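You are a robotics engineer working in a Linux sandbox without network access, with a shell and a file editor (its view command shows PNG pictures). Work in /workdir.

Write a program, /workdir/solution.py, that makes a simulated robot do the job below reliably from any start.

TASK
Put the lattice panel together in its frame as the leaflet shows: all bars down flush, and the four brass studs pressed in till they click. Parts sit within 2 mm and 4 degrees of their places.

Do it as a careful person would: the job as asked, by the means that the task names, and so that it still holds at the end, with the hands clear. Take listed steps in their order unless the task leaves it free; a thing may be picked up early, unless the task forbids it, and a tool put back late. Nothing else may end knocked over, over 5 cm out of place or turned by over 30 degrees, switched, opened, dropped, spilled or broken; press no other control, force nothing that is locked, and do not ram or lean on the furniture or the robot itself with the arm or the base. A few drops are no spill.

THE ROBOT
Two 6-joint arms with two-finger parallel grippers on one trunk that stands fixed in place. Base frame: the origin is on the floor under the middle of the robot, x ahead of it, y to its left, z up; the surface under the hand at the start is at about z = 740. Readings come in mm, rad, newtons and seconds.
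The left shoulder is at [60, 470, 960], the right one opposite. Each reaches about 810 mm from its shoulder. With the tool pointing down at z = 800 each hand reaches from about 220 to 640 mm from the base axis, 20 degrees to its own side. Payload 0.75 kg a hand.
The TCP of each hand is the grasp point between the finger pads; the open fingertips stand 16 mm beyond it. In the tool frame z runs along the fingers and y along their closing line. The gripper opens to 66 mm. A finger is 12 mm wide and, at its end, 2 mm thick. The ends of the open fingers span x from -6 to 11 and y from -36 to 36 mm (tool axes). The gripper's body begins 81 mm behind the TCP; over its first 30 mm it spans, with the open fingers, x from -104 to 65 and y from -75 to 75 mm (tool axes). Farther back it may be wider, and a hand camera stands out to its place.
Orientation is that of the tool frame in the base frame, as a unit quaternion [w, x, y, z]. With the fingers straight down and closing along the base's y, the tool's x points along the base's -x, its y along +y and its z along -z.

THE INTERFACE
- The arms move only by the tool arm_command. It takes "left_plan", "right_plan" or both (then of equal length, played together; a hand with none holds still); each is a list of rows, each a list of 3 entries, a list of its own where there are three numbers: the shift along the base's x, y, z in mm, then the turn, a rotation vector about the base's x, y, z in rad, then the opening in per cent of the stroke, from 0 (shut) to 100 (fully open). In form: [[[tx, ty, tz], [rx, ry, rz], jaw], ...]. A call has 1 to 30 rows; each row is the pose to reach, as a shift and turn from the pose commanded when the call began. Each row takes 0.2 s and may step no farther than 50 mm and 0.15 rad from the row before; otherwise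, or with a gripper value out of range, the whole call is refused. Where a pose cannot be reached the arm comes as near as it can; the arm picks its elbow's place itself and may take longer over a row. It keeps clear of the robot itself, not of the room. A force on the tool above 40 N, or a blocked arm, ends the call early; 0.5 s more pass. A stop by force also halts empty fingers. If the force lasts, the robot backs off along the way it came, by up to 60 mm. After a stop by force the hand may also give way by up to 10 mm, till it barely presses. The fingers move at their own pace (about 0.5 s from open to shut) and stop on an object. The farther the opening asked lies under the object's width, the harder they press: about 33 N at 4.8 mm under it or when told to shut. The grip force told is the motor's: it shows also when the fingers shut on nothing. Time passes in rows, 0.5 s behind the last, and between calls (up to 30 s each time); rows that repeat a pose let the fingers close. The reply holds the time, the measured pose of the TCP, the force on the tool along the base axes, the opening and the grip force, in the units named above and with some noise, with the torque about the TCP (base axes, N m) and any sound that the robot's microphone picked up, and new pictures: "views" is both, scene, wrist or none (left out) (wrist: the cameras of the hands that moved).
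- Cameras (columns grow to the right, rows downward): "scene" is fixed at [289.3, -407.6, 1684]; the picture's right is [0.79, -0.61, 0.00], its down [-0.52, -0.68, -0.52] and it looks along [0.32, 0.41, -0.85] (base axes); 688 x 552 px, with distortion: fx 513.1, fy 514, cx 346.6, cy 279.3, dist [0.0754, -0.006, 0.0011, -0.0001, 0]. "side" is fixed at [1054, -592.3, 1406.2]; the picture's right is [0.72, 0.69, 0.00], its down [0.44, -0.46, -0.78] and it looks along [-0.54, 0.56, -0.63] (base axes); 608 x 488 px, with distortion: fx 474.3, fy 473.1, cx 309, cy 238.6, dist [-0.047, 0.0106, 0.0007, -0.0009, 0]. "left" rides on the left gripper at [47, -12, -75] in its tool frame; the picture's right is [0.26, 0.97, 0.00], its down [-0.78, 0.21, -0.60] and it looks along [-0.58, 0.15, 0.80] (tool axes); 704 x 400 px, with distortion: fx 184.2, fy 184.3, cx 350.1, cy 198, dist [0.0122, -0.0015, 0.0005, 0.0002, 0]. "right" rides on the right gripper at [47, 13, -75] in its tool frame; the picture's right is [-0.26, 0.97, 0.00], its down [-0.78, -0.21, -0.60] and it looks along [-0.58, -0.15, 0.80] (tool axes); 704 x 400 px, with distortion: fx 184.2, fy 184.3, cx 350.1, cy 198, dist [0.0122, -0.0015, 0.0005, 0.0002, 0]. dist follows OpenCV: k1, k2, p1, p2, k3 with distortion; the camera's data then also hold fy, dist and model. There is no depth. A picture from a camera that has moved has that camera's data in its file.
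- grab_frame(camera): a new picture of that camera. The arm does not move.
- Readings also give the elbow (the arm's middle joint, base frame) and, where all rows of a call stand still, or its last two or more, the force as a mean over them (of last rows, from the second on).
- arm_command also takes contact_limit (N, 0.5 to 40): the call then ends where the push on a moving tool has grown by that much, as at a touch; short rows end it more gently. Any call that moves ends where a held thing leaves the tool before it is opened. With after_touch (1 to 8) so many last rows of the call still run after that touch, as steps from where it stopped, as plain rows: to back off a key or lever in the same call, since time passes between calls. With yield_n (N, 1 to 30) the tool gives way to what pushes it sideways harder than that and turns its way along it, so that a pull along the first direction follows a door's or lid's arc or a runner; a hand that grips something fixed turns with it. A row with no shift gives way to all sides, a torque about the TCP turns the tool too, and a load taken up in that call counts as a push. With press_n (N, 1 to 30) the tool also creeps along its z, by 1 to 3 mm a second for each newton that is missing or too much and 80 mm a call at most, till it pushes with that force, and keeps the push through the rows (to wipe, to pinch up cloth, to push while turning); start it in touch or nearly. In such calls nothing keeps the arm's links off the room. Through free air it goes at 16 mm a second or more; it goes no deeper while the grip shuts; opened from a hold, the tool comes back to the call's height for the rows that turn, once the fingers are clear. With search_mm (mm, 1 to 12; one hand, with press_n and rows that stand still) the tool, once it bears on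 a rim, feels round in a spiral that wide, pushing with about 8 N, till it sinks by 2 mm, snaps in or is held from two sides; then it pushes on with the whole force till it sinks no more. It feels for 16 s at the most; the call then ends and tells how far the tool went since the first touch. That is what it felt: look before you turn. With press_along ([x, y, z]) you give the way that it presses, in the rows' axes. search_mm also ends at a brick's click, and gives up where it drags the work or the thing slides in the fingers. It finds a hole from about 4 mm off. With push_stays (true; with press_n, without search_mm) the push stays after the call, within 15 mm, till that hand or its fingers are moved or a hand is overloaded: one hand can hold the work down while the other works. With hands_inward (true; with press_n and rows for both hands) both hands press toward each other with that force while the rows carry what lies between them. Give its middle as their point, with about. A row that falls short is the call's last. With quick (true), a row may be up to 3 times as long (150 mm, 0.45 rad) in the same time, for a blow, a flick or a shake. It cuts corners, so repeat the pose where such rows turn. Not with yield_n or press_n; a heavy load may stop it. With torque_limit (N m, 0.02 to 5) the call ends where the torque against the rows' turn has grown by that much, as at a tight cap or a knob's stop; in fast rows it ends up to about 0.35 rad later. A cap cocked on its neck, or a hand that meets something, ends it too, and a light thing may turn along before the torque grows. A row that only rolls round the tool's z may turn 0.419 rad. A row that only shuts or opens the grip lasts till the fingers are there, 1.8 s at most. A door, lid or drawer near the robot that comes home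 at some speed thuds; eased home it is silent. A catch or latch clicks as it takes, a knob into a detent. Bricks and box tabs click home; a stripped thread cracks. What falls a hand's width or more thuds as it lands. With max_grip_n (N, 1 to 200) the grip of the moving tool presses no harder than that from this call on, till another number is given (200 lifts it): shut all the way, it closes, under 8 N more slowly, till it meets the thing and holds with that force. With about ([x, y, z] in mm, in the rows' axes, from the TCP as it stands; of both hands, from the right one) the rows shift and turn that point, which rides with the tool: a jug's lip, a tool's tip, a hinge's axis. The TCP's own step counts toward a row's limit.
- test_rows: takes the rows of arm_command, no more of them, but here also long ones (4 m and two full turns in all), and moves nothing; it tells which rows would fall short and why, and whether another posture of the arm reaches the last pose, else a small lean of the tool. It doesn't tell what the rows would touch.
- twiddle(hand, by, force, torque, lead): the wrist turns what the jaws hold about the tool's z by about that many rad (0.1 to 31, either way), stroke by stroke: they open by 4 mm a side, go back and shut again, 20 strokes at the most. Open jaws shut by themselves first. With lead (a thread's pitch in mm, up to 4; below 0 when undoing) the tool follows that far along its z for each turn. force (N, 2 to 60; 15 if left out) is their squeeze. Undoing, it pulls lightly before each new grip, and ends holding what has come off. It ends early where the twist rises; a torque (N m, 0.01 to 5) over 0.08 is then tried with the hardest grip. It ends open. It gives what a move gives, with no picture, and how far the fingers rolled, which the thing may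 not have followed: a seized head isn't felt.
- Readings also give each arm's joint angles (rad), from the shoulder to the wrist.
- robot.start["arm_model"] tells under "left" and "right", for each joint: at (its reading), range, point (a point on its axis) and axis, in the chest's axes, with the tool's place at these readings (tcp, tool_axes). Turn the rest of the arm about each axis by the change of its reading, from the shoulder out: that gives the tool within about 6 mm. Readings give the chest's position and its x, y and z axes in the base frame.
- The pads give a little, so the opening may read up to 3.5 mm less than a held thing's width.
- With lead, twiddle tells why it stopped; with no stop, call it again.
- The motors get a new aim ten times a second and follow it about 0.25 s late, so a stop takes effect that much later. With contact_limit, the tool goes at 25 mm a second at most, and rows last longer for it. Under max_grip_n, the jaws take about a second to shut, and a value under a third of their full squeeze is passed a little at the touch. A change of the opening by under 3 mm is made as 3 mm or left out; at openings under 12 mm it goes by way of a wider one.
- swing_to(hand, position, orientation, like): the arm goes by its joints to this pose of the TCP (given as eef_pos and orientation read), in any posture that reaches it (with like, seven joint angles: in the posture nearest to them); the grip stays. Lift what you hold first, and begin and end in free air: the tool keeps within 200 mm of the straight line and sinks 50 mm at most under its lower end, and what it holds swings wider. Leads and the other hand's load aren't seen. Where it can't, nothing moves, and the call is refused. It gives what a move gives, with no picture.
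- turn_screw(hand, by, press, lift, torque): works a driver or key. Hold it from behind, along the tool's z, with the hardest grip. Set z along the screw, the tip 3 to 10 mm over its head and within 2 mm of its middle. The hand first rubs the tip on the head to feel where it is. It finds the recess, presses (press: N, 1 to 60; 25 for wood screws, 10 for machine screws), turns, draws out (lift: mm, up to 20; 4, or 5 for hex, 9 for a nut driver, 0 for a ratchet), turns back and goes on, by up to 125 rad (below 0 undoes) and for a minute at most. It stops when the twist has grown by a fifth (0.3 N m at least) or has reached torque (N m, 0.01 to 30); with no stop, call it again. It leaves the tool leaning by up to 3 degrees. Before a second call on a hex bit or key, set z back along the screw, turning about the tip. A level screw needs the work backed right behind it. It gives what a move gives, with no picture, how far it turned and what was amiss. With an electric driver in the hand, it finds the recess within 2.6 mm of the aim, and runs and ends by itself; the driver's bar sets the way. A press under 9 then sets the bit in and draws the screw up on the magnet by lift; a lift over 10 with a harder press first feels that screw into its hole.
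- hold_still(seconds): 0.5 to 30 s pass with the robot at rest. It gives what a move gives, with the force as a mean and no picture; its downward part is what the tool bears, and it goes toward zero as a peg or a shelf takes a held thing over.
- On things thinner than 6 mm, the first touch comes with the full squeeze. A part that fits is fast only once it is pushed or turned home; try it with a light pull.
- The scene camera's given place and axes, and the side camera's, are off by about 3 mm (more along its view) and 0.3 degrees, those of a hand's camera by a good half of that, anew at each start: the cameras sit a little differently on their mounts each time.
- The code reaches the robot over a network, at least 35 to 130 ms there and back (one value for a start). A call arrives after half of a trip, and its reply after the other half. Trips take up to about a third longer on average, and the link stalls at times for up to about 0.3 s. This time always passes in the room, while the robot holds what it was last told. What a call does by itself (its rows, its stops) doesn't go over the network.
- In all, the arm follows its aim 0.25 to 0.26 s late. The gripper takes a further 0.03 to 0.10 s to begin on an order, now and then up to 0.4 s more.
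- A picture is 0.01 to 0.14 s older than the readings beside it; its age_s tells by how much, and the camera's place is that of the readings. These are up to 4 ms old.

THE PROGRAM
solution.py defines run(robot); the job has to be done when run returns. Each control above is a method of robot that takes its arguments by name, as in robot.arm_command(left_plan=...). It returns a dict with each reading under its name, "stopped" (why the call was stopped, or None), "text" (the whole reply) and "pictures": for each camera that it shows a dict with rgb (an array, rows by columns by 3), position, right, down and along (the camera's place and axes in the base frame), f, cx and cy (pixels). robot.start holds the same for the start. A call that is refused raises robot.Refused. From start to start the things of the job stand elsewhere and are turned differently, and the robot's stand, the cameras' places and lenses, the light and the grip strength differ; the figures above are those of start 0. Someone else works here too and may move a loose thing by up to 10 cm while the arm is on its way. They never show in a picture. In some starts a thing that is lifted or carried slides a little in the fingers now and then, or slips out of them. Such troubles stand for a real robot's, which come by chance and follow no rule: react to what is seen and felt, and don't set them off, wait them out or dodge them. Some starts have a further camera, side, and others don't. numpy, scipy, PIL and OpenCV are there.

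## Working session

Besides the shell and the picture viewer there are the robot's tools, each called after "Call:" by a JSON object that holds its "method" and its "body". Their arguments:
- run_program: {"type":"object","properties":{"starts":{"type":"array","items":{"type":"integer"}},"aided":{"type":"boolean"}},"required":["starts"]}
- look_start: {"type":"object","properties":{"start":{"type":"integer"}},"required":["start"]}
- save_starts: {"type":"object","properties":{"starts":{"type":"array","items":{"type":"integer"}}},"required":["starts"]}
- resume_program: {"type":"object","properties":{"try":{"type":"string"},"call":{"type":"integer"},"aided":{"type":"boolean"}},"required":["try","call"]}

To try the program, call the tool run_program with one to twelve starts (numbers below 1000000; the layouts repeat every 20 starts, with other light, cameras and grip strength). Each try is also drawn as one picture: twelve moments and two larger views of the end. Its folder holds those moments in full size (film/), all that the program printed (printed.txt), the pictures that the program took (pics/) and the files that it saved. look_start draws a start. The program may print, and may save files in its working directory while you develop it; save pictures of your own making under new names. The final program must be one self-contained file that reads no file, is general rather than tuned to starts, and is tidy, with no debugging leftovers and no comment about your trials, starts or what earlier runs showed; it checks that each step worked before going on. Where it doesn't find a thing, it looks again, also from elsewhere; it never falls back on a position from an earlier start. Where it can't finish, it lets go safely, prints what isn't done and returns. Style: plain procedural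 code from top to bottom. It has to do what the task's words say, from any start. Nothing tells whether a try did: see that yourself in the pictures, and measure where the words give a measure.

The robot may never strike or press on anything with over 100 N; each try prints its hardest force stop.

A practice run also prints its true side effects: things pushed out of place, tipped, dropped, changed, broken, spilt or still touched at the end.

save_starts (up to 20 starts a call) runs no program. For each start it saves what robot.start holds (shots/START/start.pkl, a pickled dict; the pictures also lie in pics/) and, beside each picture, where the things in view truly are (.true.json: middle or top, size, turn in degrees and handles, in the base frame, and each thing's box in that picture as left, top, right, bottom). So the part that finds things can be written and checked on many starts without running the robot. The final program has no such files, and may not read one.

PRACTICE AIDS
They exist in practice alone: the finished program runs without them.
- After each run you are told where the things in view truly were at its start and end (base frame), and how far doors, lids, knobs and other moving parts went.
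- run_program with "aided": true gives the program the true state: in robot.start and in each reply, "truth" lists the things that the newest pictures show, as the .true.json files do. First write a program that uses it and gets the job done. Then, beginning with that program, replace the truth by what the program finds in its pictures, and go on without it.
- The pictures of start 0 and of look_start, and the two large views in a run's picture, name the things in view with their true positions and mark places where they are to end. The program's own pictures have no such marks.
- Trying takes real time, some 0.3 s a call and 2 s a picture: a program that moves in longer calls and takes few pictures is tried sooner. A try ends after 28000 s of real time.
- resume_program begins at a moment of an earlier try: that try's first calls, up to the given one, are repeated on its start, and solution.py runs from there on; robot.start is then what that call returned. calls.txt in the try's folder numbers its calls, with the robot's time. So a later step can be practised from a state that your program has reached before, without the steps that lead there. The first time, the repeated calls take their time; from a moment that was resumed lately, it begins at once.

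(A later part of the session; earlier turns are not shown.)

View /workdir/pics/a.png

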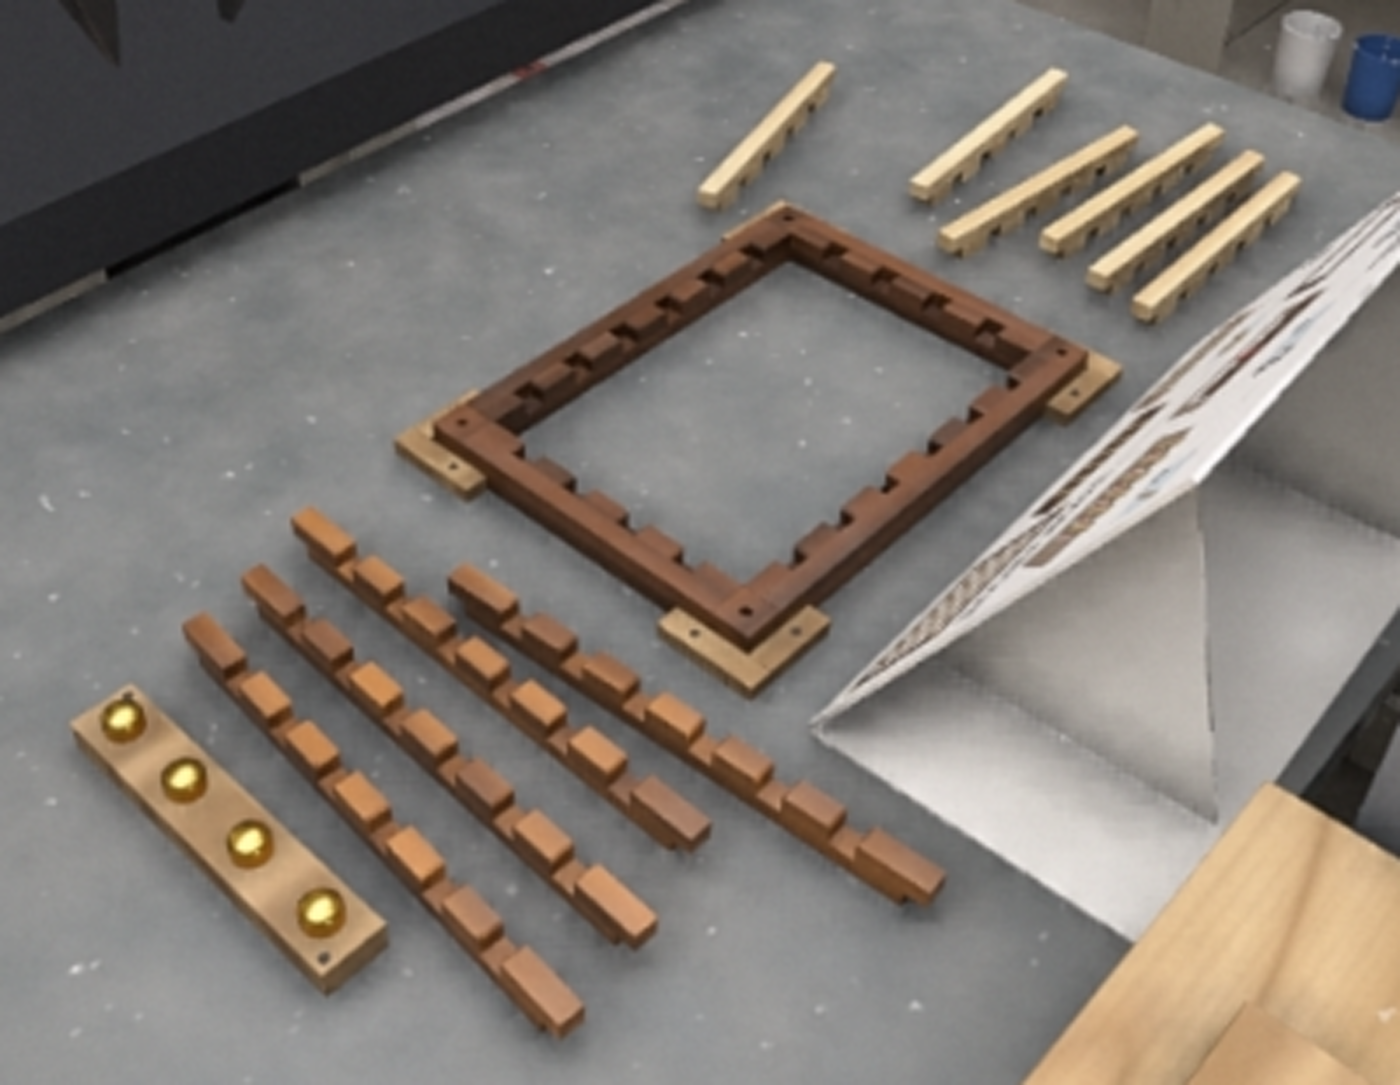

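View /workdir/pics/c.png

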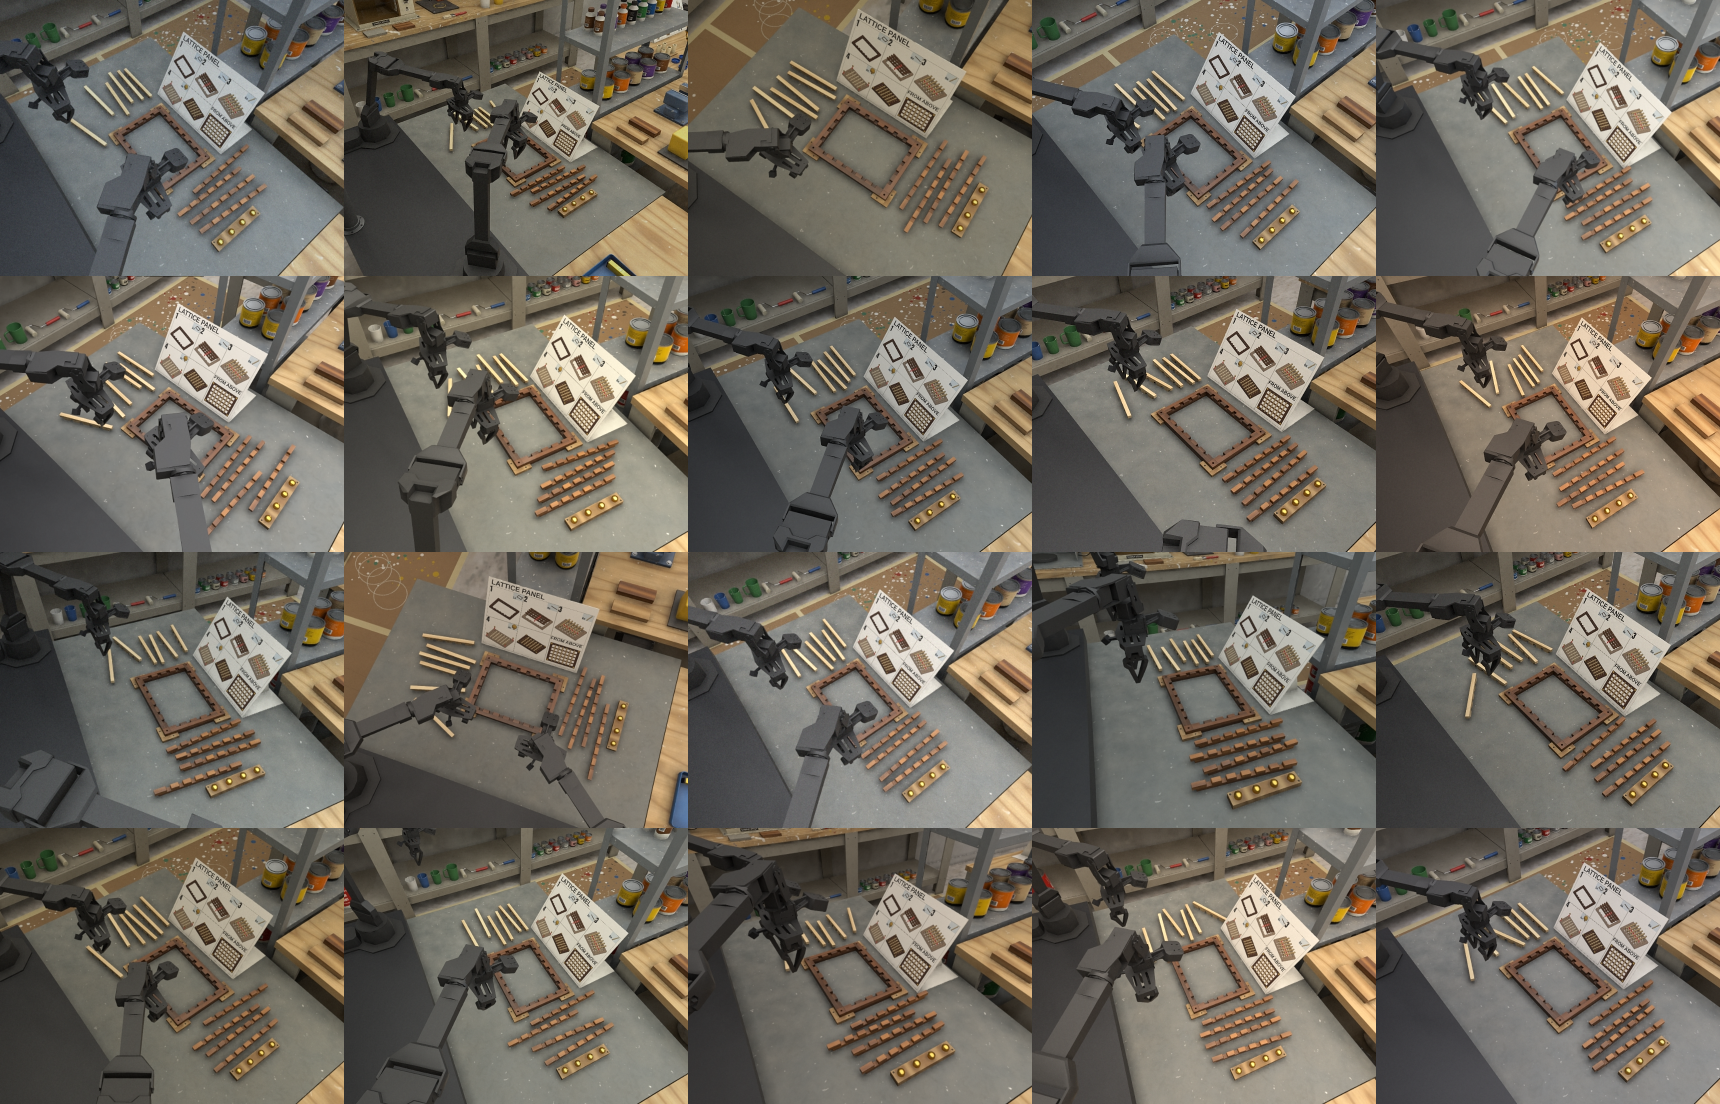

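```bash
cd /workdir; cat > kin.py <<'E'
import numpy as np, pickle
from scipy.spatial.transform import Rotation as Rot
def fk(m,q):
    R=np.eye(3);t=np.zeros(3)
    for a,p,ax,qq in zip(m['at'],m['point'],m['axis'],q):
        ax=np.array(ax,float)
        if not ax.any(): continue
        r=Rot.from_rotvec(ax/np.linalg.norm(ax)*(qq-a)).as_matrix(); p=np.array(p)
        t=t+R@(p-r@p); R=R@r
    return R@np.array(m['tcp'])+t+[0,0,960], R@np.array(m['tool_axes']).T
if __name__=='__main__':
    d=pickle.load(open('shots/0/start.pkl','rb'))
    for h in ('left','right'):
        m=d['arm_model'][h]; P=np.array(m['point'])
        print(h,np.linalg.norm(P[3]-P[1]),np.linalg.norm(P[5]-P[3]),np.linalg.norm(m['tcp']-P[5]))
        print(fk(m,[0]*7))
        for s in range(1,6):
            e=pickle.load(open(f'shots/{s}/start.pkl','rb'))
            p,R=fk(m,e[h+'_joint angles']); q=e[h+'_orientation']
            print(p-e[h+'_eef_pos'],Rot.from_matrix(R@Rot.from_quat(q[1:]+q[:1]).as_matrix().T).as_rotvec().round(4))
E
python3 kin.py
python3 -c "
import pickle,cv2,numpy as np
d=pickle.load(open('shots/1/start.pkl','rb'))
a=np.vstack([d['pictures'][c]['rgb'][:,:,::-1] for c in ('left','right')])
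cv2.imwrite('pics/a.png',cv2.resize(a,None,fx=1.5,fy=1.5,interpolation=cv2.INTER_CUBIC))
"
```

```text
left 305.85483484816774 299.9938332699524 199.74098227454473
(array([ 119.61113684,  470.01845228, 1759.73029053]), array([[ 9.99980584e-01,  7.15540996e-04, -6.50596501e-04],
       [-7.26088582e-04,  1.00002445e+00, -6.84190316e-05],
       [ 7.02588385e-04,  2.73763965e-05,  9.99994031e-01]]))
[-0.36476066  0.12735253  0.33832408] [ 0.0007 -0.0004 -0.0012]
[ 0.03928301  0.17010327 -0.32966088] [0.0008 0.0008 0.0018]
[-0.37915568 -0.07696665 -0.83190947] [-0.0004 -0.0001 -0.0002]
[-0.27213761  0.61160538 -0.55667862] [0.0018 0.0014 0.0008]
[-0.4184956  -0.392097   -0.01649269] [ 0.0003  0.0009 -0.0001]
right 305.86016412733454 300.06889208979993 199.73695201439318
(array([ 119.42536784, -469.98903513, 1759.82424584]), array([[ 1.00001890e+00, -7.22873563e-04, -9.22230681e-04],
       [ 7.47891985e-04,  9.99983046e-01,  5.38904177e-06],
       [ 8.80864361e-04,  6.57559071e-05,  9.99976979e-01]]))
[-0.07488032  0.16044245  0.19939533] [ 0.0003 -0.0001  0.0001]
[ 0.3568293   0.15476978 -0.0499291 ] [-0.0009 -0.0013  0.0002]
[ 0.36949555 -0.04085717  0.29058847] [ 0.0014 -0.0014  0.0002]
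[0.19496939 0.11467477 0.23268219] [ 0.0013 -0.0004  0.0002]
[-0.03786607  0.30121425 -0.39621285] [-0.0003  0.0017 -0.0018]
```

View /workdir/pics/a.png

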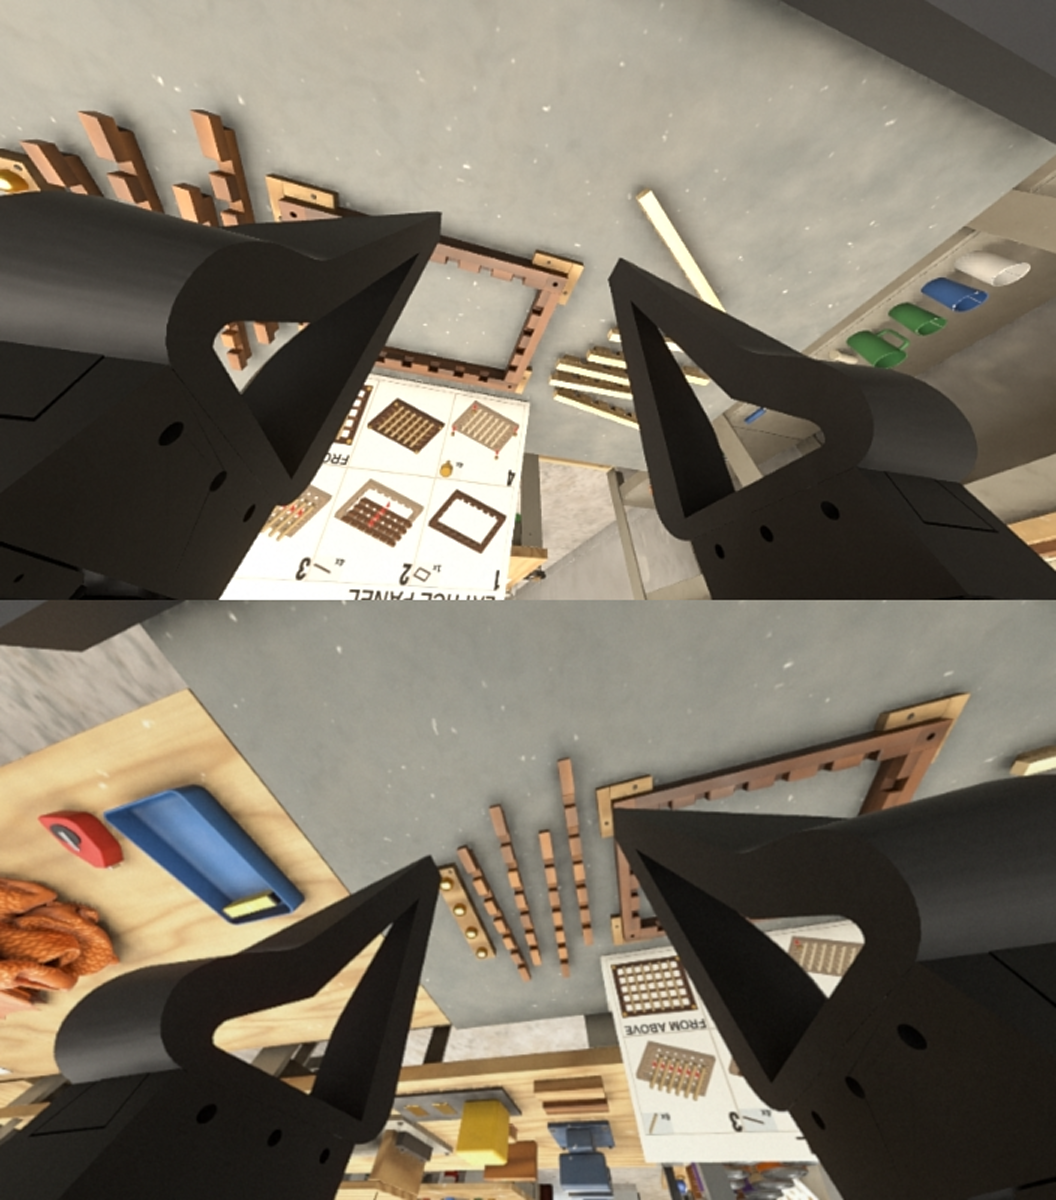

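```bash
cd /workdir; cat > lib0.py <<'E'
import numpy as np, pickle, time
from scipy.spatial.transform import Rotation as Rot
S={}
LOG=[]
def rv(v): return Rot.from_rotvec(v).as_matrix()
def lg(R): return Rot.from_matrix(R).as_rotvec()
def tool(yaw,lean,roll=0):
    d=np.radians
    return rv([0,0,d(yaw)])@rv([d(roll),0,0])@rv([0,-d(lean),0])@np.diag([-1.,1,-1])
def pose(r,h):
    q=r[h+'_orientation']; return np.array(r[h+'_eef_pos'],float),Rot.from_quat(list(q[1:])+[q[0]]).as_matrix()
def init(robot):
    S['robot']=robot; S['r']=robot.start
    for h in('left','right'):
        p,R=pose(robot.start,h); S[h]=dict(p=p,R=R,jaw=robot.start[h+'_opening']/66*100 if robot.start[h+'_opening']<65 else 100)
def note(r,tag):
    S['r']=r
    LOG.append(dict(tag=tag,r=r,cmd={h:dict(S[h]) for h in('left','right')}))
def move(h,p=None,R=None,jaw=None,step=35,turn=.12,hold=0,views='none',tag='',**kw):
    c=S[h]; p=c['p'] if p is None else np.array(p,float); R=c['R'] if R is None else R
    jaw=c['jaw'] if jaw is None else jaw
    d=p-c['p']; w=lg(R@c['R'].T)
    n=int(max(1,np.ceil(np.linalg.norm(d)/step),np.ceil(np.linalg.norm(w)/turn)))
    assert n+hold<=30
    rows=[[(d*min(1,k/n)).tolist(),(w*min(1,k/n)).tolist(),float(jaw)] for k in range(1,n+hold+1)]
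    r=S['robot'].arm_command(**{h+'_plan':rows},views=views,**kw)
    c.update(p=p,R=R,jaw=jaw); note(r,tag)
    a,A=pose(r,h)
    print(f"{tag:10s} t={r['t']:.1f} {h[0]} cmd",p.round(1),'err',(a-p).round(1),np.degrees(lg(A@R.T)).round(2),'F',r[h+'_contact_force'],'op',r[h+'_opening'],r[h+'_grip_force'],r['stopped'] or '')
    return r
def grab(cam,tag=''):
    r=S['robot'].grab_frame(camera=cam); LOG.append(dict(tag=tag,r=r,cmd={h:dict(S[h]) for h in('left','right')})); return r
def save():
    pickle.dump(dict(start=S['robot'].start,log=LOG),open('log.pkl','wb'))
E
cat > solution.py <<'E'
from lib0 import *
import os
def run(robot):
    init(robot); print(os.getcwd(), os.listdir('.'))
    try:
        t0=time.time()
        r=move('right',[520,-380,860],tool(10,0),views='wrist',tag='studs'); print(r['text'])
        move('right',[530,-380,800],tool(10,0),views='wrist',tag='studs2')
        move('right',[520,-380,790],tool(0,35),views='wrist',tag='studs3')
        move('right',[600,-250,810],tool(0,30),views='wrist',tag='bars')
        move('right',[560,-260,790],tool(50,25),views='wrist',tag='bars2')
        move('right',[500,-110,810],tool(45,10),views='wrist',tag='corner')
        move('right',[490,-100,790],tool(45,10),views='wrist',tag='corner2')
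        move('right',[509,-2,810],tool(90,35),views='both',tag='slot1',hold=2)
        p=S['right']['p'].copy()
        for ax in range(3):
            for k in [1,2,3,4,5,4,3,2,1,0,-1,-2,-3,0]:
                q=p.copy(); q[ax]+=k
                move('right',q,tag='ax%d'%ax)
        r=robot.hold_still(seconds=3); note(r,'hold'); print(r['text'])
        move('right',[400,-350,950],tool(0,0),tag='away')
        move('left',[560,330,830],tool(-45,10),views='wrist',tag='ash')
        move('left',[470,400,790],tool(0,35),views='wrist',tag='ash2')
        move('left',[530,150,830],tool(-45,15),views='wrist',tag='lcorner')
        move('left',[572,100,800],tool(0,25),views='wrist',tag='lslot')
        move('left',[683,193,800],tool(-25,35),views='both',tag='lhole')
        r=grab('side'); print(r.keys(), r['text'])
        print(time.time()-t0)
    finally: save()
E
```

```text
(no output)
```

Call:
{"method": "run_program", "body": {"starts": [0], "aided": true}}

```text
start 0: the program crashed; ended at 0 s after 0 calls; force stops 0; side effects: none; picture: runs/003_start0/film.png
truly, at the start (base frame, mm): long teak bar middle [702.0, -189.0, 752.0], turned 3.0 degrees; long teak bar middle [606.0, -230.0, 752.0], turned -1.0 degrees; long teak bar middle [622.0, -280.0, 752.0], turned -2.0 degrees; long teak bar middle [629.0, -328.0, 752.0], turned -4.0 degrees; short ash bar middle [369.0, 285.0, 752.0], turned -75.0 degrees; short ash bar middle [491.0, 403.0, 752.0], turned -85.0 degrees; short ash bar middle [563.0, 361.0, 752.0], turned -95.0 degrees; short ash bar middle [612.0, 410.0, 752.0], turned -93.0 degrees; short ash bar middle [656.0, 396.0, 752.0], turned -91.0 degrees; short ash bar middle [692.0, 386.0, 752.0], turned -90.0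 degrees; brass stud middle [509.0, -380.0, 758.0], turned -90.0 degrees; brass stud middle [561.0, -380.0, 758.0], turned -90.0 degrees; brass stud middle [613.0, -380.0, 758.0], turned -90.0 degrees; brass stud middle [665.0, -380.0, 758.0], turned -90.0 degrees; lattice frame middle [572.0, 40.0, 752.0], turned -90.0 degrees
truly, at the end (base frame, mm): long teak bar middle [702.0, -189.0, 752.0], turned 3.0 degrees; long teak bar middle [606.0, -230.0, 752.0], turned -1.0 degrees; long teak bar middle [622.0, -280.0, 752.0], turned -2.0 degrees; long teak bar middle [629.0, -328.0, 752.0], turned -4.0 degrees; short ash bar middle [369.0, 285.0, 752.0], turned -75.0 degrees; short ash bar middle [491.0, 403.0, 752.0], turned -85.0 degrees; short ash bar middle [563.0, 361.0, 752.0], turned -95.0 degrees; short ash bar middle [612.0, 410.0, 752.0], turned -93.0 degrees; short ash bar middle [656.0, 396.0, 752.0], turned -91.0 degrees; short ash bar middle [692.0, 386.0, 752.0], turned -90.0 degrees; brass stud middle [509.0, -380.0, 758.0], turned -90.0 degrees; brass stud middle [561.0, -380.0, 758.0], turned -90.0 degrees; brass stud middle [613.0, -380.0, 758.0], turned -90.0 degrees; brass stud middle [665.0, -380.0, 758.0], turned -90.0 degrees; lattice frame middle [572.0, 40.0, 752.0], turned -90.0 degrees
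Traceback (most recent call last):
  File "solution.py", line 1, in <module>
    from lib0 import *
ModuleNotFoundError: No module named 'lib0'
```

```bash
cd /workdir; tail -n +2 solution.py > exp1.py; cat lib0.py exp1.py > solution.py
```

```text
(no output)
```

Call:
{"method": "run_program", "body": {"starts": [0], "aided": true}}

```text
start 0: the program ran to its end; ended at 66 s after 58 calls; force stops 0; side effects: none; picture: runs/004_start0/film.png
truly, at the start (base frame, mm): long teak bar middle [702.0, -189.0, 752.0], turned 3.0 degrees; long teak bar middle [606.0, -230.0, 752.0], turned -1.0 degrees; long teak bar middle [622.0, -280.0, 752.0], turned -2.0 degrees; long teak bar middle [629.0, -328.0, 752.0], turned -4.0 degrees; short ash bar middle [369.0, 285.0, 752.0], turned -75.0 degrees; short ash bar middle [491.0, 403.0, 752.0], turned -85.0 degrees; short ash bar middle [563.0, 361.0, 752.0], turned -95.0 degrees; short ash bar middle [612.0, 410.0, 752.0], turned -93.0 degrees; short ash bar middle [656.0, 396.0, 752.0], turned -91.0 degrees; short ash bar middle [692.0, 386.0, 752.0], turned -90.0 degrees; brass stud middle [509.0, -380.0, 758.0], turned -90.0 degrees; brass stud middle [561.0, -380.0, 758.0], turned -90.0 degrees; brass stud middle [613.0, -380.0, 758.0], turned -90.0 degrees; brass stud middle [665.0, -380.0, 758.0], turned -90.0 degrees; lattice frame middle [572.0, 40.0, 752.0], turned -90.0 degrees
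truly, at the end (base frame, mm): long teak bar middle [702.0, -189.0, 752.0], turned 3.0 degrees; long teak bar middle [606.0, -230.0, 752.0], turned -1.0 degrees; long teak bar middle [622.0, -280.0, 752.0], turned -2.0 degrees; long teak bar middle [629.0, -328.0, 752.0], turned -4.0 degrees; short ash bar middle [369.0, 285.0, 752.0], turned -75.0 degrees; short ash bar middle [491.0, 403.0, 752.0], turned -85.0 degrees; short ash bar middle [563.0, 361.0, 752.0], turned -95.0 degrees; short ash bar middle [612.0, 410.0, 752.0], turned -93.0 degrees; short ash bar middle [656.0, 396.0, 752.0], turned -91.0 degrees; short ash bar middle [692.0, 386.0, 752.0], turned -90.0 degrees; brass stud middle [509.0, -380.0, 758.0], turned -90.0 degrees; brass stud middle [561.0, -380.0, 758.0], turned -90.0 degrees; brass stud middle [613.0, -380.0, 758.0], turned -90.0 degrees; brass stud middle [665.0, -380.0, 758.0], turned -90.0 degrees; leaflet middle [835.0, 75.0, 873.0], turned -88.0 degrees; lattice frame middle [572.0, 40.0, 752.0], turned -90.0 degrees
=42.0 r cmd [509.  -2. 813.] err [ -5.3  -4.7 -15.8] [-2.64  2.42  0.93] F [-1.4, -1.4, -1.2] op 66.0 0.0 
ax2        t=42.8 r cmd [509.  -2. 812.] err [ -5.2  -4.7 -14.6] [-2.62  2.4   1.01] F [-2.3, -2.1, -1.0] op 66.0 0.1 
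ax2        t=43.6 r cmd [509.  -2. 811.] err [ -4.1  -4.1 -13.3] [-2.49  2.11  0.84] F [4.3, 2.8, -1.2] op 66.0 0.0 
ax2        t=44.4 r cmd [509.  -2. 810.] err [ -4.1  -4.1 -12.2] [-2.49  2.11  0.84] F [4.7, 3.3, -0.5] op 66.0 0.0 
ax2        t=45.2 r cmd [509.  -2. 809.] err [ -3.7  -3.6 -11.1] [-2.39  2.06  0.74] F [2.5, 2.8, -1.1] op 66.0 0.1 
ax2        t=46.0 r cmd [509.  -2. 808.] err [ -3.7  -3.6 -10.1] [-2.39  2.06  0.74] F [-1.2, -1.6, 0.5] op 66.0 0.2 
ax2        t=46.8 r cmd [509.  -2. 807.] err [-3.6 -3.6 -9. ] [-2.39  2.06  0.74] F [-1.9, -2.2, 0.9] op 66.0 0.2 
ax2        t=47.6 r cmd [509.  -2. 810.] err [ -4.   -3.7 -12. ] [-2.39  2.06  0.74] F [-1.9, -1.1, -0.6] op 66.0 0.1 
t: 51.1
left_eef_pos: [317.3, 157.2, 1068.0]
left_orientation: [-0.004, 0.002, 1.0, 0.008]
left_contact_force: [1.1, -0.2, -0.2]
left_mean force: [0.4, -0.31, 0.12]
left_wrist_torque: [-0.01, 0.01, 0.01]
left_opening: 66.0
left_grip_force: 0.0
left_joint angles: [0.883, 0.171, 0.0, 1.326, -0.002, 1.663, 0.878]
left_elbow: [130.1, 385.0, 1245.9]
right_eef_pos: [505.3, -5.6, 798.4]
right_orientation: [-0.185, 0.679, -0.678, -0.212]
right_contact_force: [-1.4, -1.5, -1.1]
right_mean force: [-1.79, -1.24, -0.83]
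right_wrist_torque: [0.03, -0.04, -0.05]
right_opening: 66.0
right_grip_force: 0.0
right_joint angles: [0.667, 1.054, 0.0, 0.82, 0.559, 0.998, -1.15]
right_elbow: [287.9, -289.8, 1057.0]
chest position: [-0.0, 0.0, 960.0]
chest axes: [[1.0, 0.0, 0.0], [0.0, 1.0, 0.0], [0.0, 0.0, 1.0]]
away       t=54.5 r cmd [ 400. -350.  950.] err [ 0.5  2.1 -2. ] [0.69 1.95 0.69] F [7.0, 3.3, 0.4] op 66.0 0.1 
ash        t=57.3 l cmd [560. 330. 830.] err [-8.   2.2 -0.1] [-0.63  1.7   0.16] F [-7.7, 1.5, 1.1] op 66.0 0.0 
ash2       t=59.5 l cmd [470. 400. 790.] err [10.7 -9.1  3.1] [ 0.75  4.92 -7.34] F [5.6, -0.1, -2.6] op 66.0 0.1 
lcorner    t=61.9 l cmd [530. 150. 830.] err [ 9.7 -6.8  2.6] [ 1.6   4.75 -6.91] F [-9.0, 6.1, 0.8] op 66.0 0.1 
lslot      t=63.9 l cmd [572. 100. 800.] err [ 9.5 -6.3  1.3] [ 0.21  4.45 -7.82] F [-11.0, 9.9, 1.2] op 66.0 0.0 
lhole      t=65.5 l cmd [683. 193. 800.] err [ 9.5 -6.5 -1.3] [ 2.8   4.15 -7.18] F [-13.8, 5.4, 1.5] op 66.0 0.0 
dict_keys(['stopped', 'text', 'taken', 'truth', 'pictures']) taken
88.29548478126526
```

```bash
cd /workdir; ls runs/004_start0 runs/004_start0/pics; head -72 runs/004_start0/printed.txt | cut -c1-170; head -5 runs/004_start0/calls.txt
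```

```text
runs/004_start0:
calls.txt
film
film.png
log.pkl
pics
printed.txt
solution.py

runs/004_start0/pics:
000_left.json
000_left.png
000_right.json
000_right.png
000_scene.json
000_scene.png
000_side.json
000_side.png
001_right.json
001_right.png
002_right.json
002_right.png
003_right.json
003_right.png
005_right.json
005_right.png
006_right.json
006_right.png
007_right.json
007_right.png
009_right.json
009_right.png
010_right.json
010_right.png
010_scene.json
010_scene.png
062_left.json
062_left.png
063_left.json
063_left.png
064_left.json
064_left.png
066_left.json
066_left.png
067_left.json
067_left.png
067_scene.json
067_scene.png
068_side.json
068_side.png
/workdir/runs/004_start0 ['.link', 'solution.py', 'printed.txt', 'pics']
studs      t=2.4 r cmd [ 520. -380.  860.] err [-6.4 -0.8  0. ] [ 0.39  0.84 -0.36] F [-7.6, -0.8, 0.0] op 66.0 0.1 
t: 2.4
left_eef_pos: [317.1, 157.1, 1068.2]
left_orientation: [-0.008, 0.002, 1.0, 0.007]
left_contact_force: [-0.7, 1.2, -1.5]
left_wrist_torque: [-0.05, -0.09, 0.02]
left_opening: 66.0
left_grip_force: 0.0
left_joint angles: [0.881, 0.171, 0.0, 1.325, 0.003, 1.667, 0.878]
left_elbow: [130.1, 385.1, 1245.0]
right_eef_pos: [513.6, -380.8, 860.0]
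right_orientation: [-0.007, -0.084, 0.996, 0.004]
right_contact_force: [-7.6, -0.8, 0.0]
right_wrist_torque: [-0.07, 0.03, -0.06]
right_opening: 66.0
right_grip_force: 0.1
right_joint angles: [0.19, 0.501, 0.0, 1.534, 0.009, 1.119, 0.017]
right_elbow: [252.9, -432.9, 1194.1]
right joints allow a turn about the tool's z of: [2.967, -2.967]
chest position: [-0.0, 0.0, 960.0]
chest axes: [[1.0, 0.0, 0.0], [0.0, 1.0, 0.0], [0.0, 0.0, 1.0]]
studs2     t=3.4 r cmd [ 530. -380.  800.] err [-7.4  1.   1.2] [ 0.4   0.73 -0.24] F [-7.6, -0.9, 1.6] op 66.0 0.1 
studs3     t=5.4 r cmd [ 520. -380.  790.] err [-2.7 -2.8 -4.5] [0.01 2.59 0.72] F [6.2, 1.2, -4.9] op 66.0 0.1 
bars       t=7.0 r cmd [ 600. -250.  810.] err [-4.8 -4.2 -1.9] [0.01 2.09 0.83] F [-8.3, -4.2, 1.7] op 66.0 0.0 
bars2      t=9.3 r cmd [ 560. -260.  790.] err [-5.8 -0.7 -6.4] [-0.81  2.67  0.7 ] F [-0.7, -1.2, 0.0] op 66.0 0.0 
corner     t=10.9 r cmd [ 500. -110.  810.] err [-5.4 -3.1 -2.3] [-0.93  2.5   1.13] F [-8.9, -6.3, 0.7] op 66.0 0.0 
corner2    t=11.8 r cmd [ 490. -100.  790.] err [ 0.  -1.7  2.6] [-0.61  1.77  0.96] F [1.6, 0.7, 2.6] op 66.0 0.0 
slot1      t=14.4 r cmd [509.  -2. 810.] err [-5.4 -1.6 -5. ] [-2.23  1.81  1.  ] F [-12.7, -9.2, 2.0] op 66.0 0.0 
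ax0        t=15.2 r cmd [510.  -2. 810.] err [-6.3 -1.6 -4.9] [-2.23  1.81  1.  ] F [-11.4, -7.8, 1.7] op 66.0 0.1 
ax0        t=16.0 r cmd [511.  -2. 810.] err [-6.1 -1.8 -4.8] [-2.23  1.81  1.  ] F [-11.3, -9.1, 2.3] op 66.0 0.0 
ax0        t=16.8 r cmd [512.  -2. 810.] err [-6.1 -1.4 -4.3] [-2.13  1.71  1.05] F [-12.2, -8.9, 2.0] op 66.0 0.1 
ax0        t=17.6 r cmd [513.  -2. 810.] err [-6.3 -0.7 -4.9] [-2.05  1.74  1.23] F [-11.7, -9.5, 2.1] op 66.0 0.1 
ax0        t=18.4 r cmd [514.  -2. 810.] err [-6.4 -0.5 -4.7] [-1.97  1.61  1.36] F [-11.6, -9.5, 2.1] op 66.0 0.0 
ax0        t=19.2 r cmd [513.  -2. 810.] err [-5.2 -0.6 -4.7] [-1.97  1.66  1.2 ] F [-6.7, -5.6, 1.6] op 66.0 0.1 
ax0        t=20.0 r cmd [512.  -2. 810.] err [-4.  -0.9 -5.9] [-1.97  1.55  1.  ] F [4.7, 3.8, 0.2] op 66.0 0.1 
ax0        t=20.8 r cmd [511.  -2. 810.] err [-3.5 -1.7 -8.1] [-2.15  1.73  0.97] F [6.3, 5.1, 0.2] op 66.0 0.1 
ax0        t=21.6 r cmd [510.  -2. 810.] err [-2.5 -1.7 -8.3] [-2.15  1.73  0.97] F [6.7, 5.1, -0.5] op 66.0 0.0 
ax0        t=22.4 r cmd [509.  -2. 810.] err [ -2.9  -3.1 -13. ] [-2.39  2.06  0.74] F [8.7, 7.8, -0.9] op 66.0 0.2 
ax0        t=23.2 r cmd [508.  -2. 810.] err [ -3.   -3.8 -14.6] [-2.46  2.14  0.76] F [10.2, 7.8, -1.9] op 66.0 0.0 
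ax0        t=23.9 r cmd [507.  -2. 810.] err [ -3.1  -5.  -17.8] [-2.72  2.45  0.6 ] F [12.6, 9.5, -4.1] op 66.0 0.1 
ax0        t=24.7 r cmd [506.  -2. 810.] err [ -3.4  -5.8 -19.2] [-2.9   2.62  0.57] F [12.6, 9.8, -3.6] op 66.0 0.1 
ax0        t=25.5 r cmd [509.  -2. 810.] err [ -6.9  -5.7 -18.9] [-2.9   2.73  0.78] F [-3.3, -3.3, -2.8] op 66.0 0.0 
ax1        t=26.3 r cmd [509.  -1. 810.] err [ -5.6  -5.7 -15.4] [-2.64  2.42  0.93] F [-4.9, -3.6, -2.0] op 66.0 0.1 
ax1        t=27.1 r cmd [509.   0. 810.] err [ -3.4  -5.1 -11. ] [-2.46  2.09  0.91] F [-8.3, -5.6, 0.5] op 66.0 0.0 
ax1        t=27.9 r cmd [509.   1. 810.] err [ -3.4  -6.  -10.8] [-2.46  2.09  0.91] F [-5.4, -4.0, -0.4] op 66.0 0.0 
ax1        t=28.6 r cmd [509.   2. 810.] err [-2.4 -6.4 -8.9] [-2.31  1.98  0.71] F [-8.6, -7.7, -0.2] op 66.0 0.0 
ax1        t=29.4 r cmd [509.   3. 810.] err [-1.4 -5.5 -5.5] [-2.05  1.73  0.72] F [-10.4, -8.1, 1.9] op 66.0 0.0 
ax1        t=30.2 r cmd [509.   2. 810.] err [-1.4 -4.4 -5.5] [-2.05  1.73  0.72] F [-3.3, -3.0, 1.4] op 66.0 0.0 
ax1        t=31.0 r cmd [509.   1. 810.] err [-0.9 -3.4 -5.9] [-2.05  1.62  0.51] F [5.2, 3.3, 0.9] op 66.0 0.0 
ax1        t=31.8 r cmd [509.   0. 810.] err [-1.4 -2.9 -7.1] [-2.13  1.7   0.54] F [4.7, 4.8, -0.2] op 66.0 0.1 
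ax1        t=32.6 r cmd [509.  -1. 810.] err [-2.6 -2.5 -8.7] [-2.23  1.86  0.84] F [6.1, 5.8, -0.6] op 66.0 0.1 
ax1        t=33.4 r cmd [509.  -2. 810.] err [ -4.   -2.6 -12.1] [-2.46  2.09  0.91] F [9.5, 7.6, -1.8] op 66.0 0.1 
ax1        t=34.2 r cmd [509.  -3. 810.] err [ -5.2  -2.5 -14.7] [-2.56  2.19  0.86] F [9.8, 8.0, -2.0] op 66.0 0.0 
ax1        t=35.0 r cmd [509.  -4. 810.] err [ -5.8  -1.9 -15.8] [-2.54  2.32  0.99] F [10.9, 9.0, -2.8] op 66.0 0.1 
ax1        t=35.7 r cmd [509.  -5. 810.] err [ -6.7  -2.6 -18.1] [-2.72  2.5   0.96] F [11.8, 10.2, -4.1] op 66.0 0.1 
ax1        t=36.5 r cmd [509.  -2. 810.] err [ -6.8  -5.7 -17.7] [-2.8   2.58  0.98] F [-3.5, -2.6, -2.3] op 66.0 0.0 
ax2        t=37.3 r cmd [509.  -2. 811.] err [ -6.5  -5.6 -18.5] [-2.8   2.58  0.98] F [-3.2, -2.3, -1.7] op 66.0 0.1 
ax2        t=38.1 r cmd [509.  -2. 812.] err [ -6.6  -5.7 -19.1] [-2.82  2.6   0.91] F [-3.9, -2.2, -1.9] op 66.0 0.1 
ax2        t=38.9 r cmd [509.  -2. 813.] err [ -5.3  -4.7 -16.9] [-2.72  2.5   0.96] F [-4.3, -3.9, -2.0] op 66.0 0.0 
ax2        t=39.7 r cmd [509.  -2. 814.] err [ -5.4  -4.7 -17.6] [-2.72  2.5   0.96] F [-1.1, -0.4, -1.7] op 66.0 0.1 
ax2        t=40.5 r cmd [509.  -2. 815.] err [ -5.3  -4.7 -18.4] [-2.72  2.5   0.96] F [-0.2, -0.3, -2.2] op 66.0 0.1 
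ax2        t=41.3 r cmd [509.  -2. 814.] err [ -5.4  -4.8 -17. ] [-2.64  2.42  0.93] F [-0.2, -1.1, -3.1] op 66.0 0.0 
ax2        t=42.0 r cmd [509.  -2. 813.] err [ -5.3  -4.7 -15.8] [-2.64  2.42  0.93] F [-1.4, -1.4, -1.2] op 66.0 0.0 
ax2        t=42.8 r cmd [509.  -2. 812.] err [ -5.2  -4.7 -14.6] [-2.62  2.4   1.01] F [-2.3, -2.1, -1.0] op 66.0 0.1 
ax2        t=43.6 r cmd [509.  -2. 811.] err [ -4.1  -4.1 -13.3] [-2.49  2.11  0.84] F [4.3, 2.8, -1.2] op 66.0 0.0 
ax2        t=44.4 r cmd [509.  -2. 810.] err [ -4.1  -4.1 -12.2] [-2.49  2.11  0.84] F [4.7, 3.3, -0.5] op 66.0 0.0 
ax2        t=45.2 r cmd [509.  -2. 809.] err [ -3.7  -3.6 -11.1] [-2.39  2.06  0.74] F [2.5, 2.8, -1.1] op 66.0 0.1 
ax2        t=46.0 r cmd [509.  -2. 808.] err [ -3.7  -3.6 -10.1] [-2.39  2.06  0.74] F [-1.2, -1.6, 0.5] op 66.0 0.2 
ax2        t=46.8 r cmd [509.  -2. 807.] err [-3.6 -3.6 -9. ] [-2.39  2.06  0.74] F [-1.9, -2.2, 0.9] op 66.0 0.2 
ax2        t=47.6 r cmd [509.  -2. 810.] err [ -4.   -3.7 -12. ] [-2.39  2.06  0.74] F [-1.9, -1.1, -0.6] op 66.0 0.1 
t: 51.1
1 2.4 s arm_command
2 3.4 s arm_command
3 5.4 s arm_command
4 7.0 s arm_command
5 9.3 s arm_command
```

```bash
cd /workdir; cat > mont.py <<'E'
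import sys,cv2,numpy as np
# mont.py out scale cols files...
out,sc,cols=sys.argv[1],float(sys.argv[2]),int(sys.argv[3])
ims=[cv2.imread(f) for f in sys.argv[4:]]
H=max(i.shape[0] for i in ims);W=max(i.shape[1] for i in ims)
L=[]
for f,i in zip(sys.argv[4:],ims):
    c=np.zeros((H,W,3),np.uint8);c[:i.shape[0],:i.shape[1]]=i
    c=cv2.resize(c,None,fx=sc,fy=sc,interpolation=cv2.INTER_CUBIC if sc>1 else cv2.INTER_AREA)
    cv2.putText(c,f.split('/')[-1][:-4],(4,c.shape[0]-6),0,.5,(0,255,255),1);L.append(c)
while len(L)%cols:L.append(np.zeros_like(L[0]))
cv2.imwrite(out,np.vstack([np.hstack(L[i:i+cols]) for i in range(0,len(L),cols)]))
E
P=runs/004_start0/pics; python3 mont.py pics/a.png 1.3 2 $P/00{1,2,3,5,6,7,9}_right.png $P/010_right.png;  python3 mont.py pics/b.png 1.3 2 $P/06{2,3,4,6,7}_left.png
```

```text
(no output)
```

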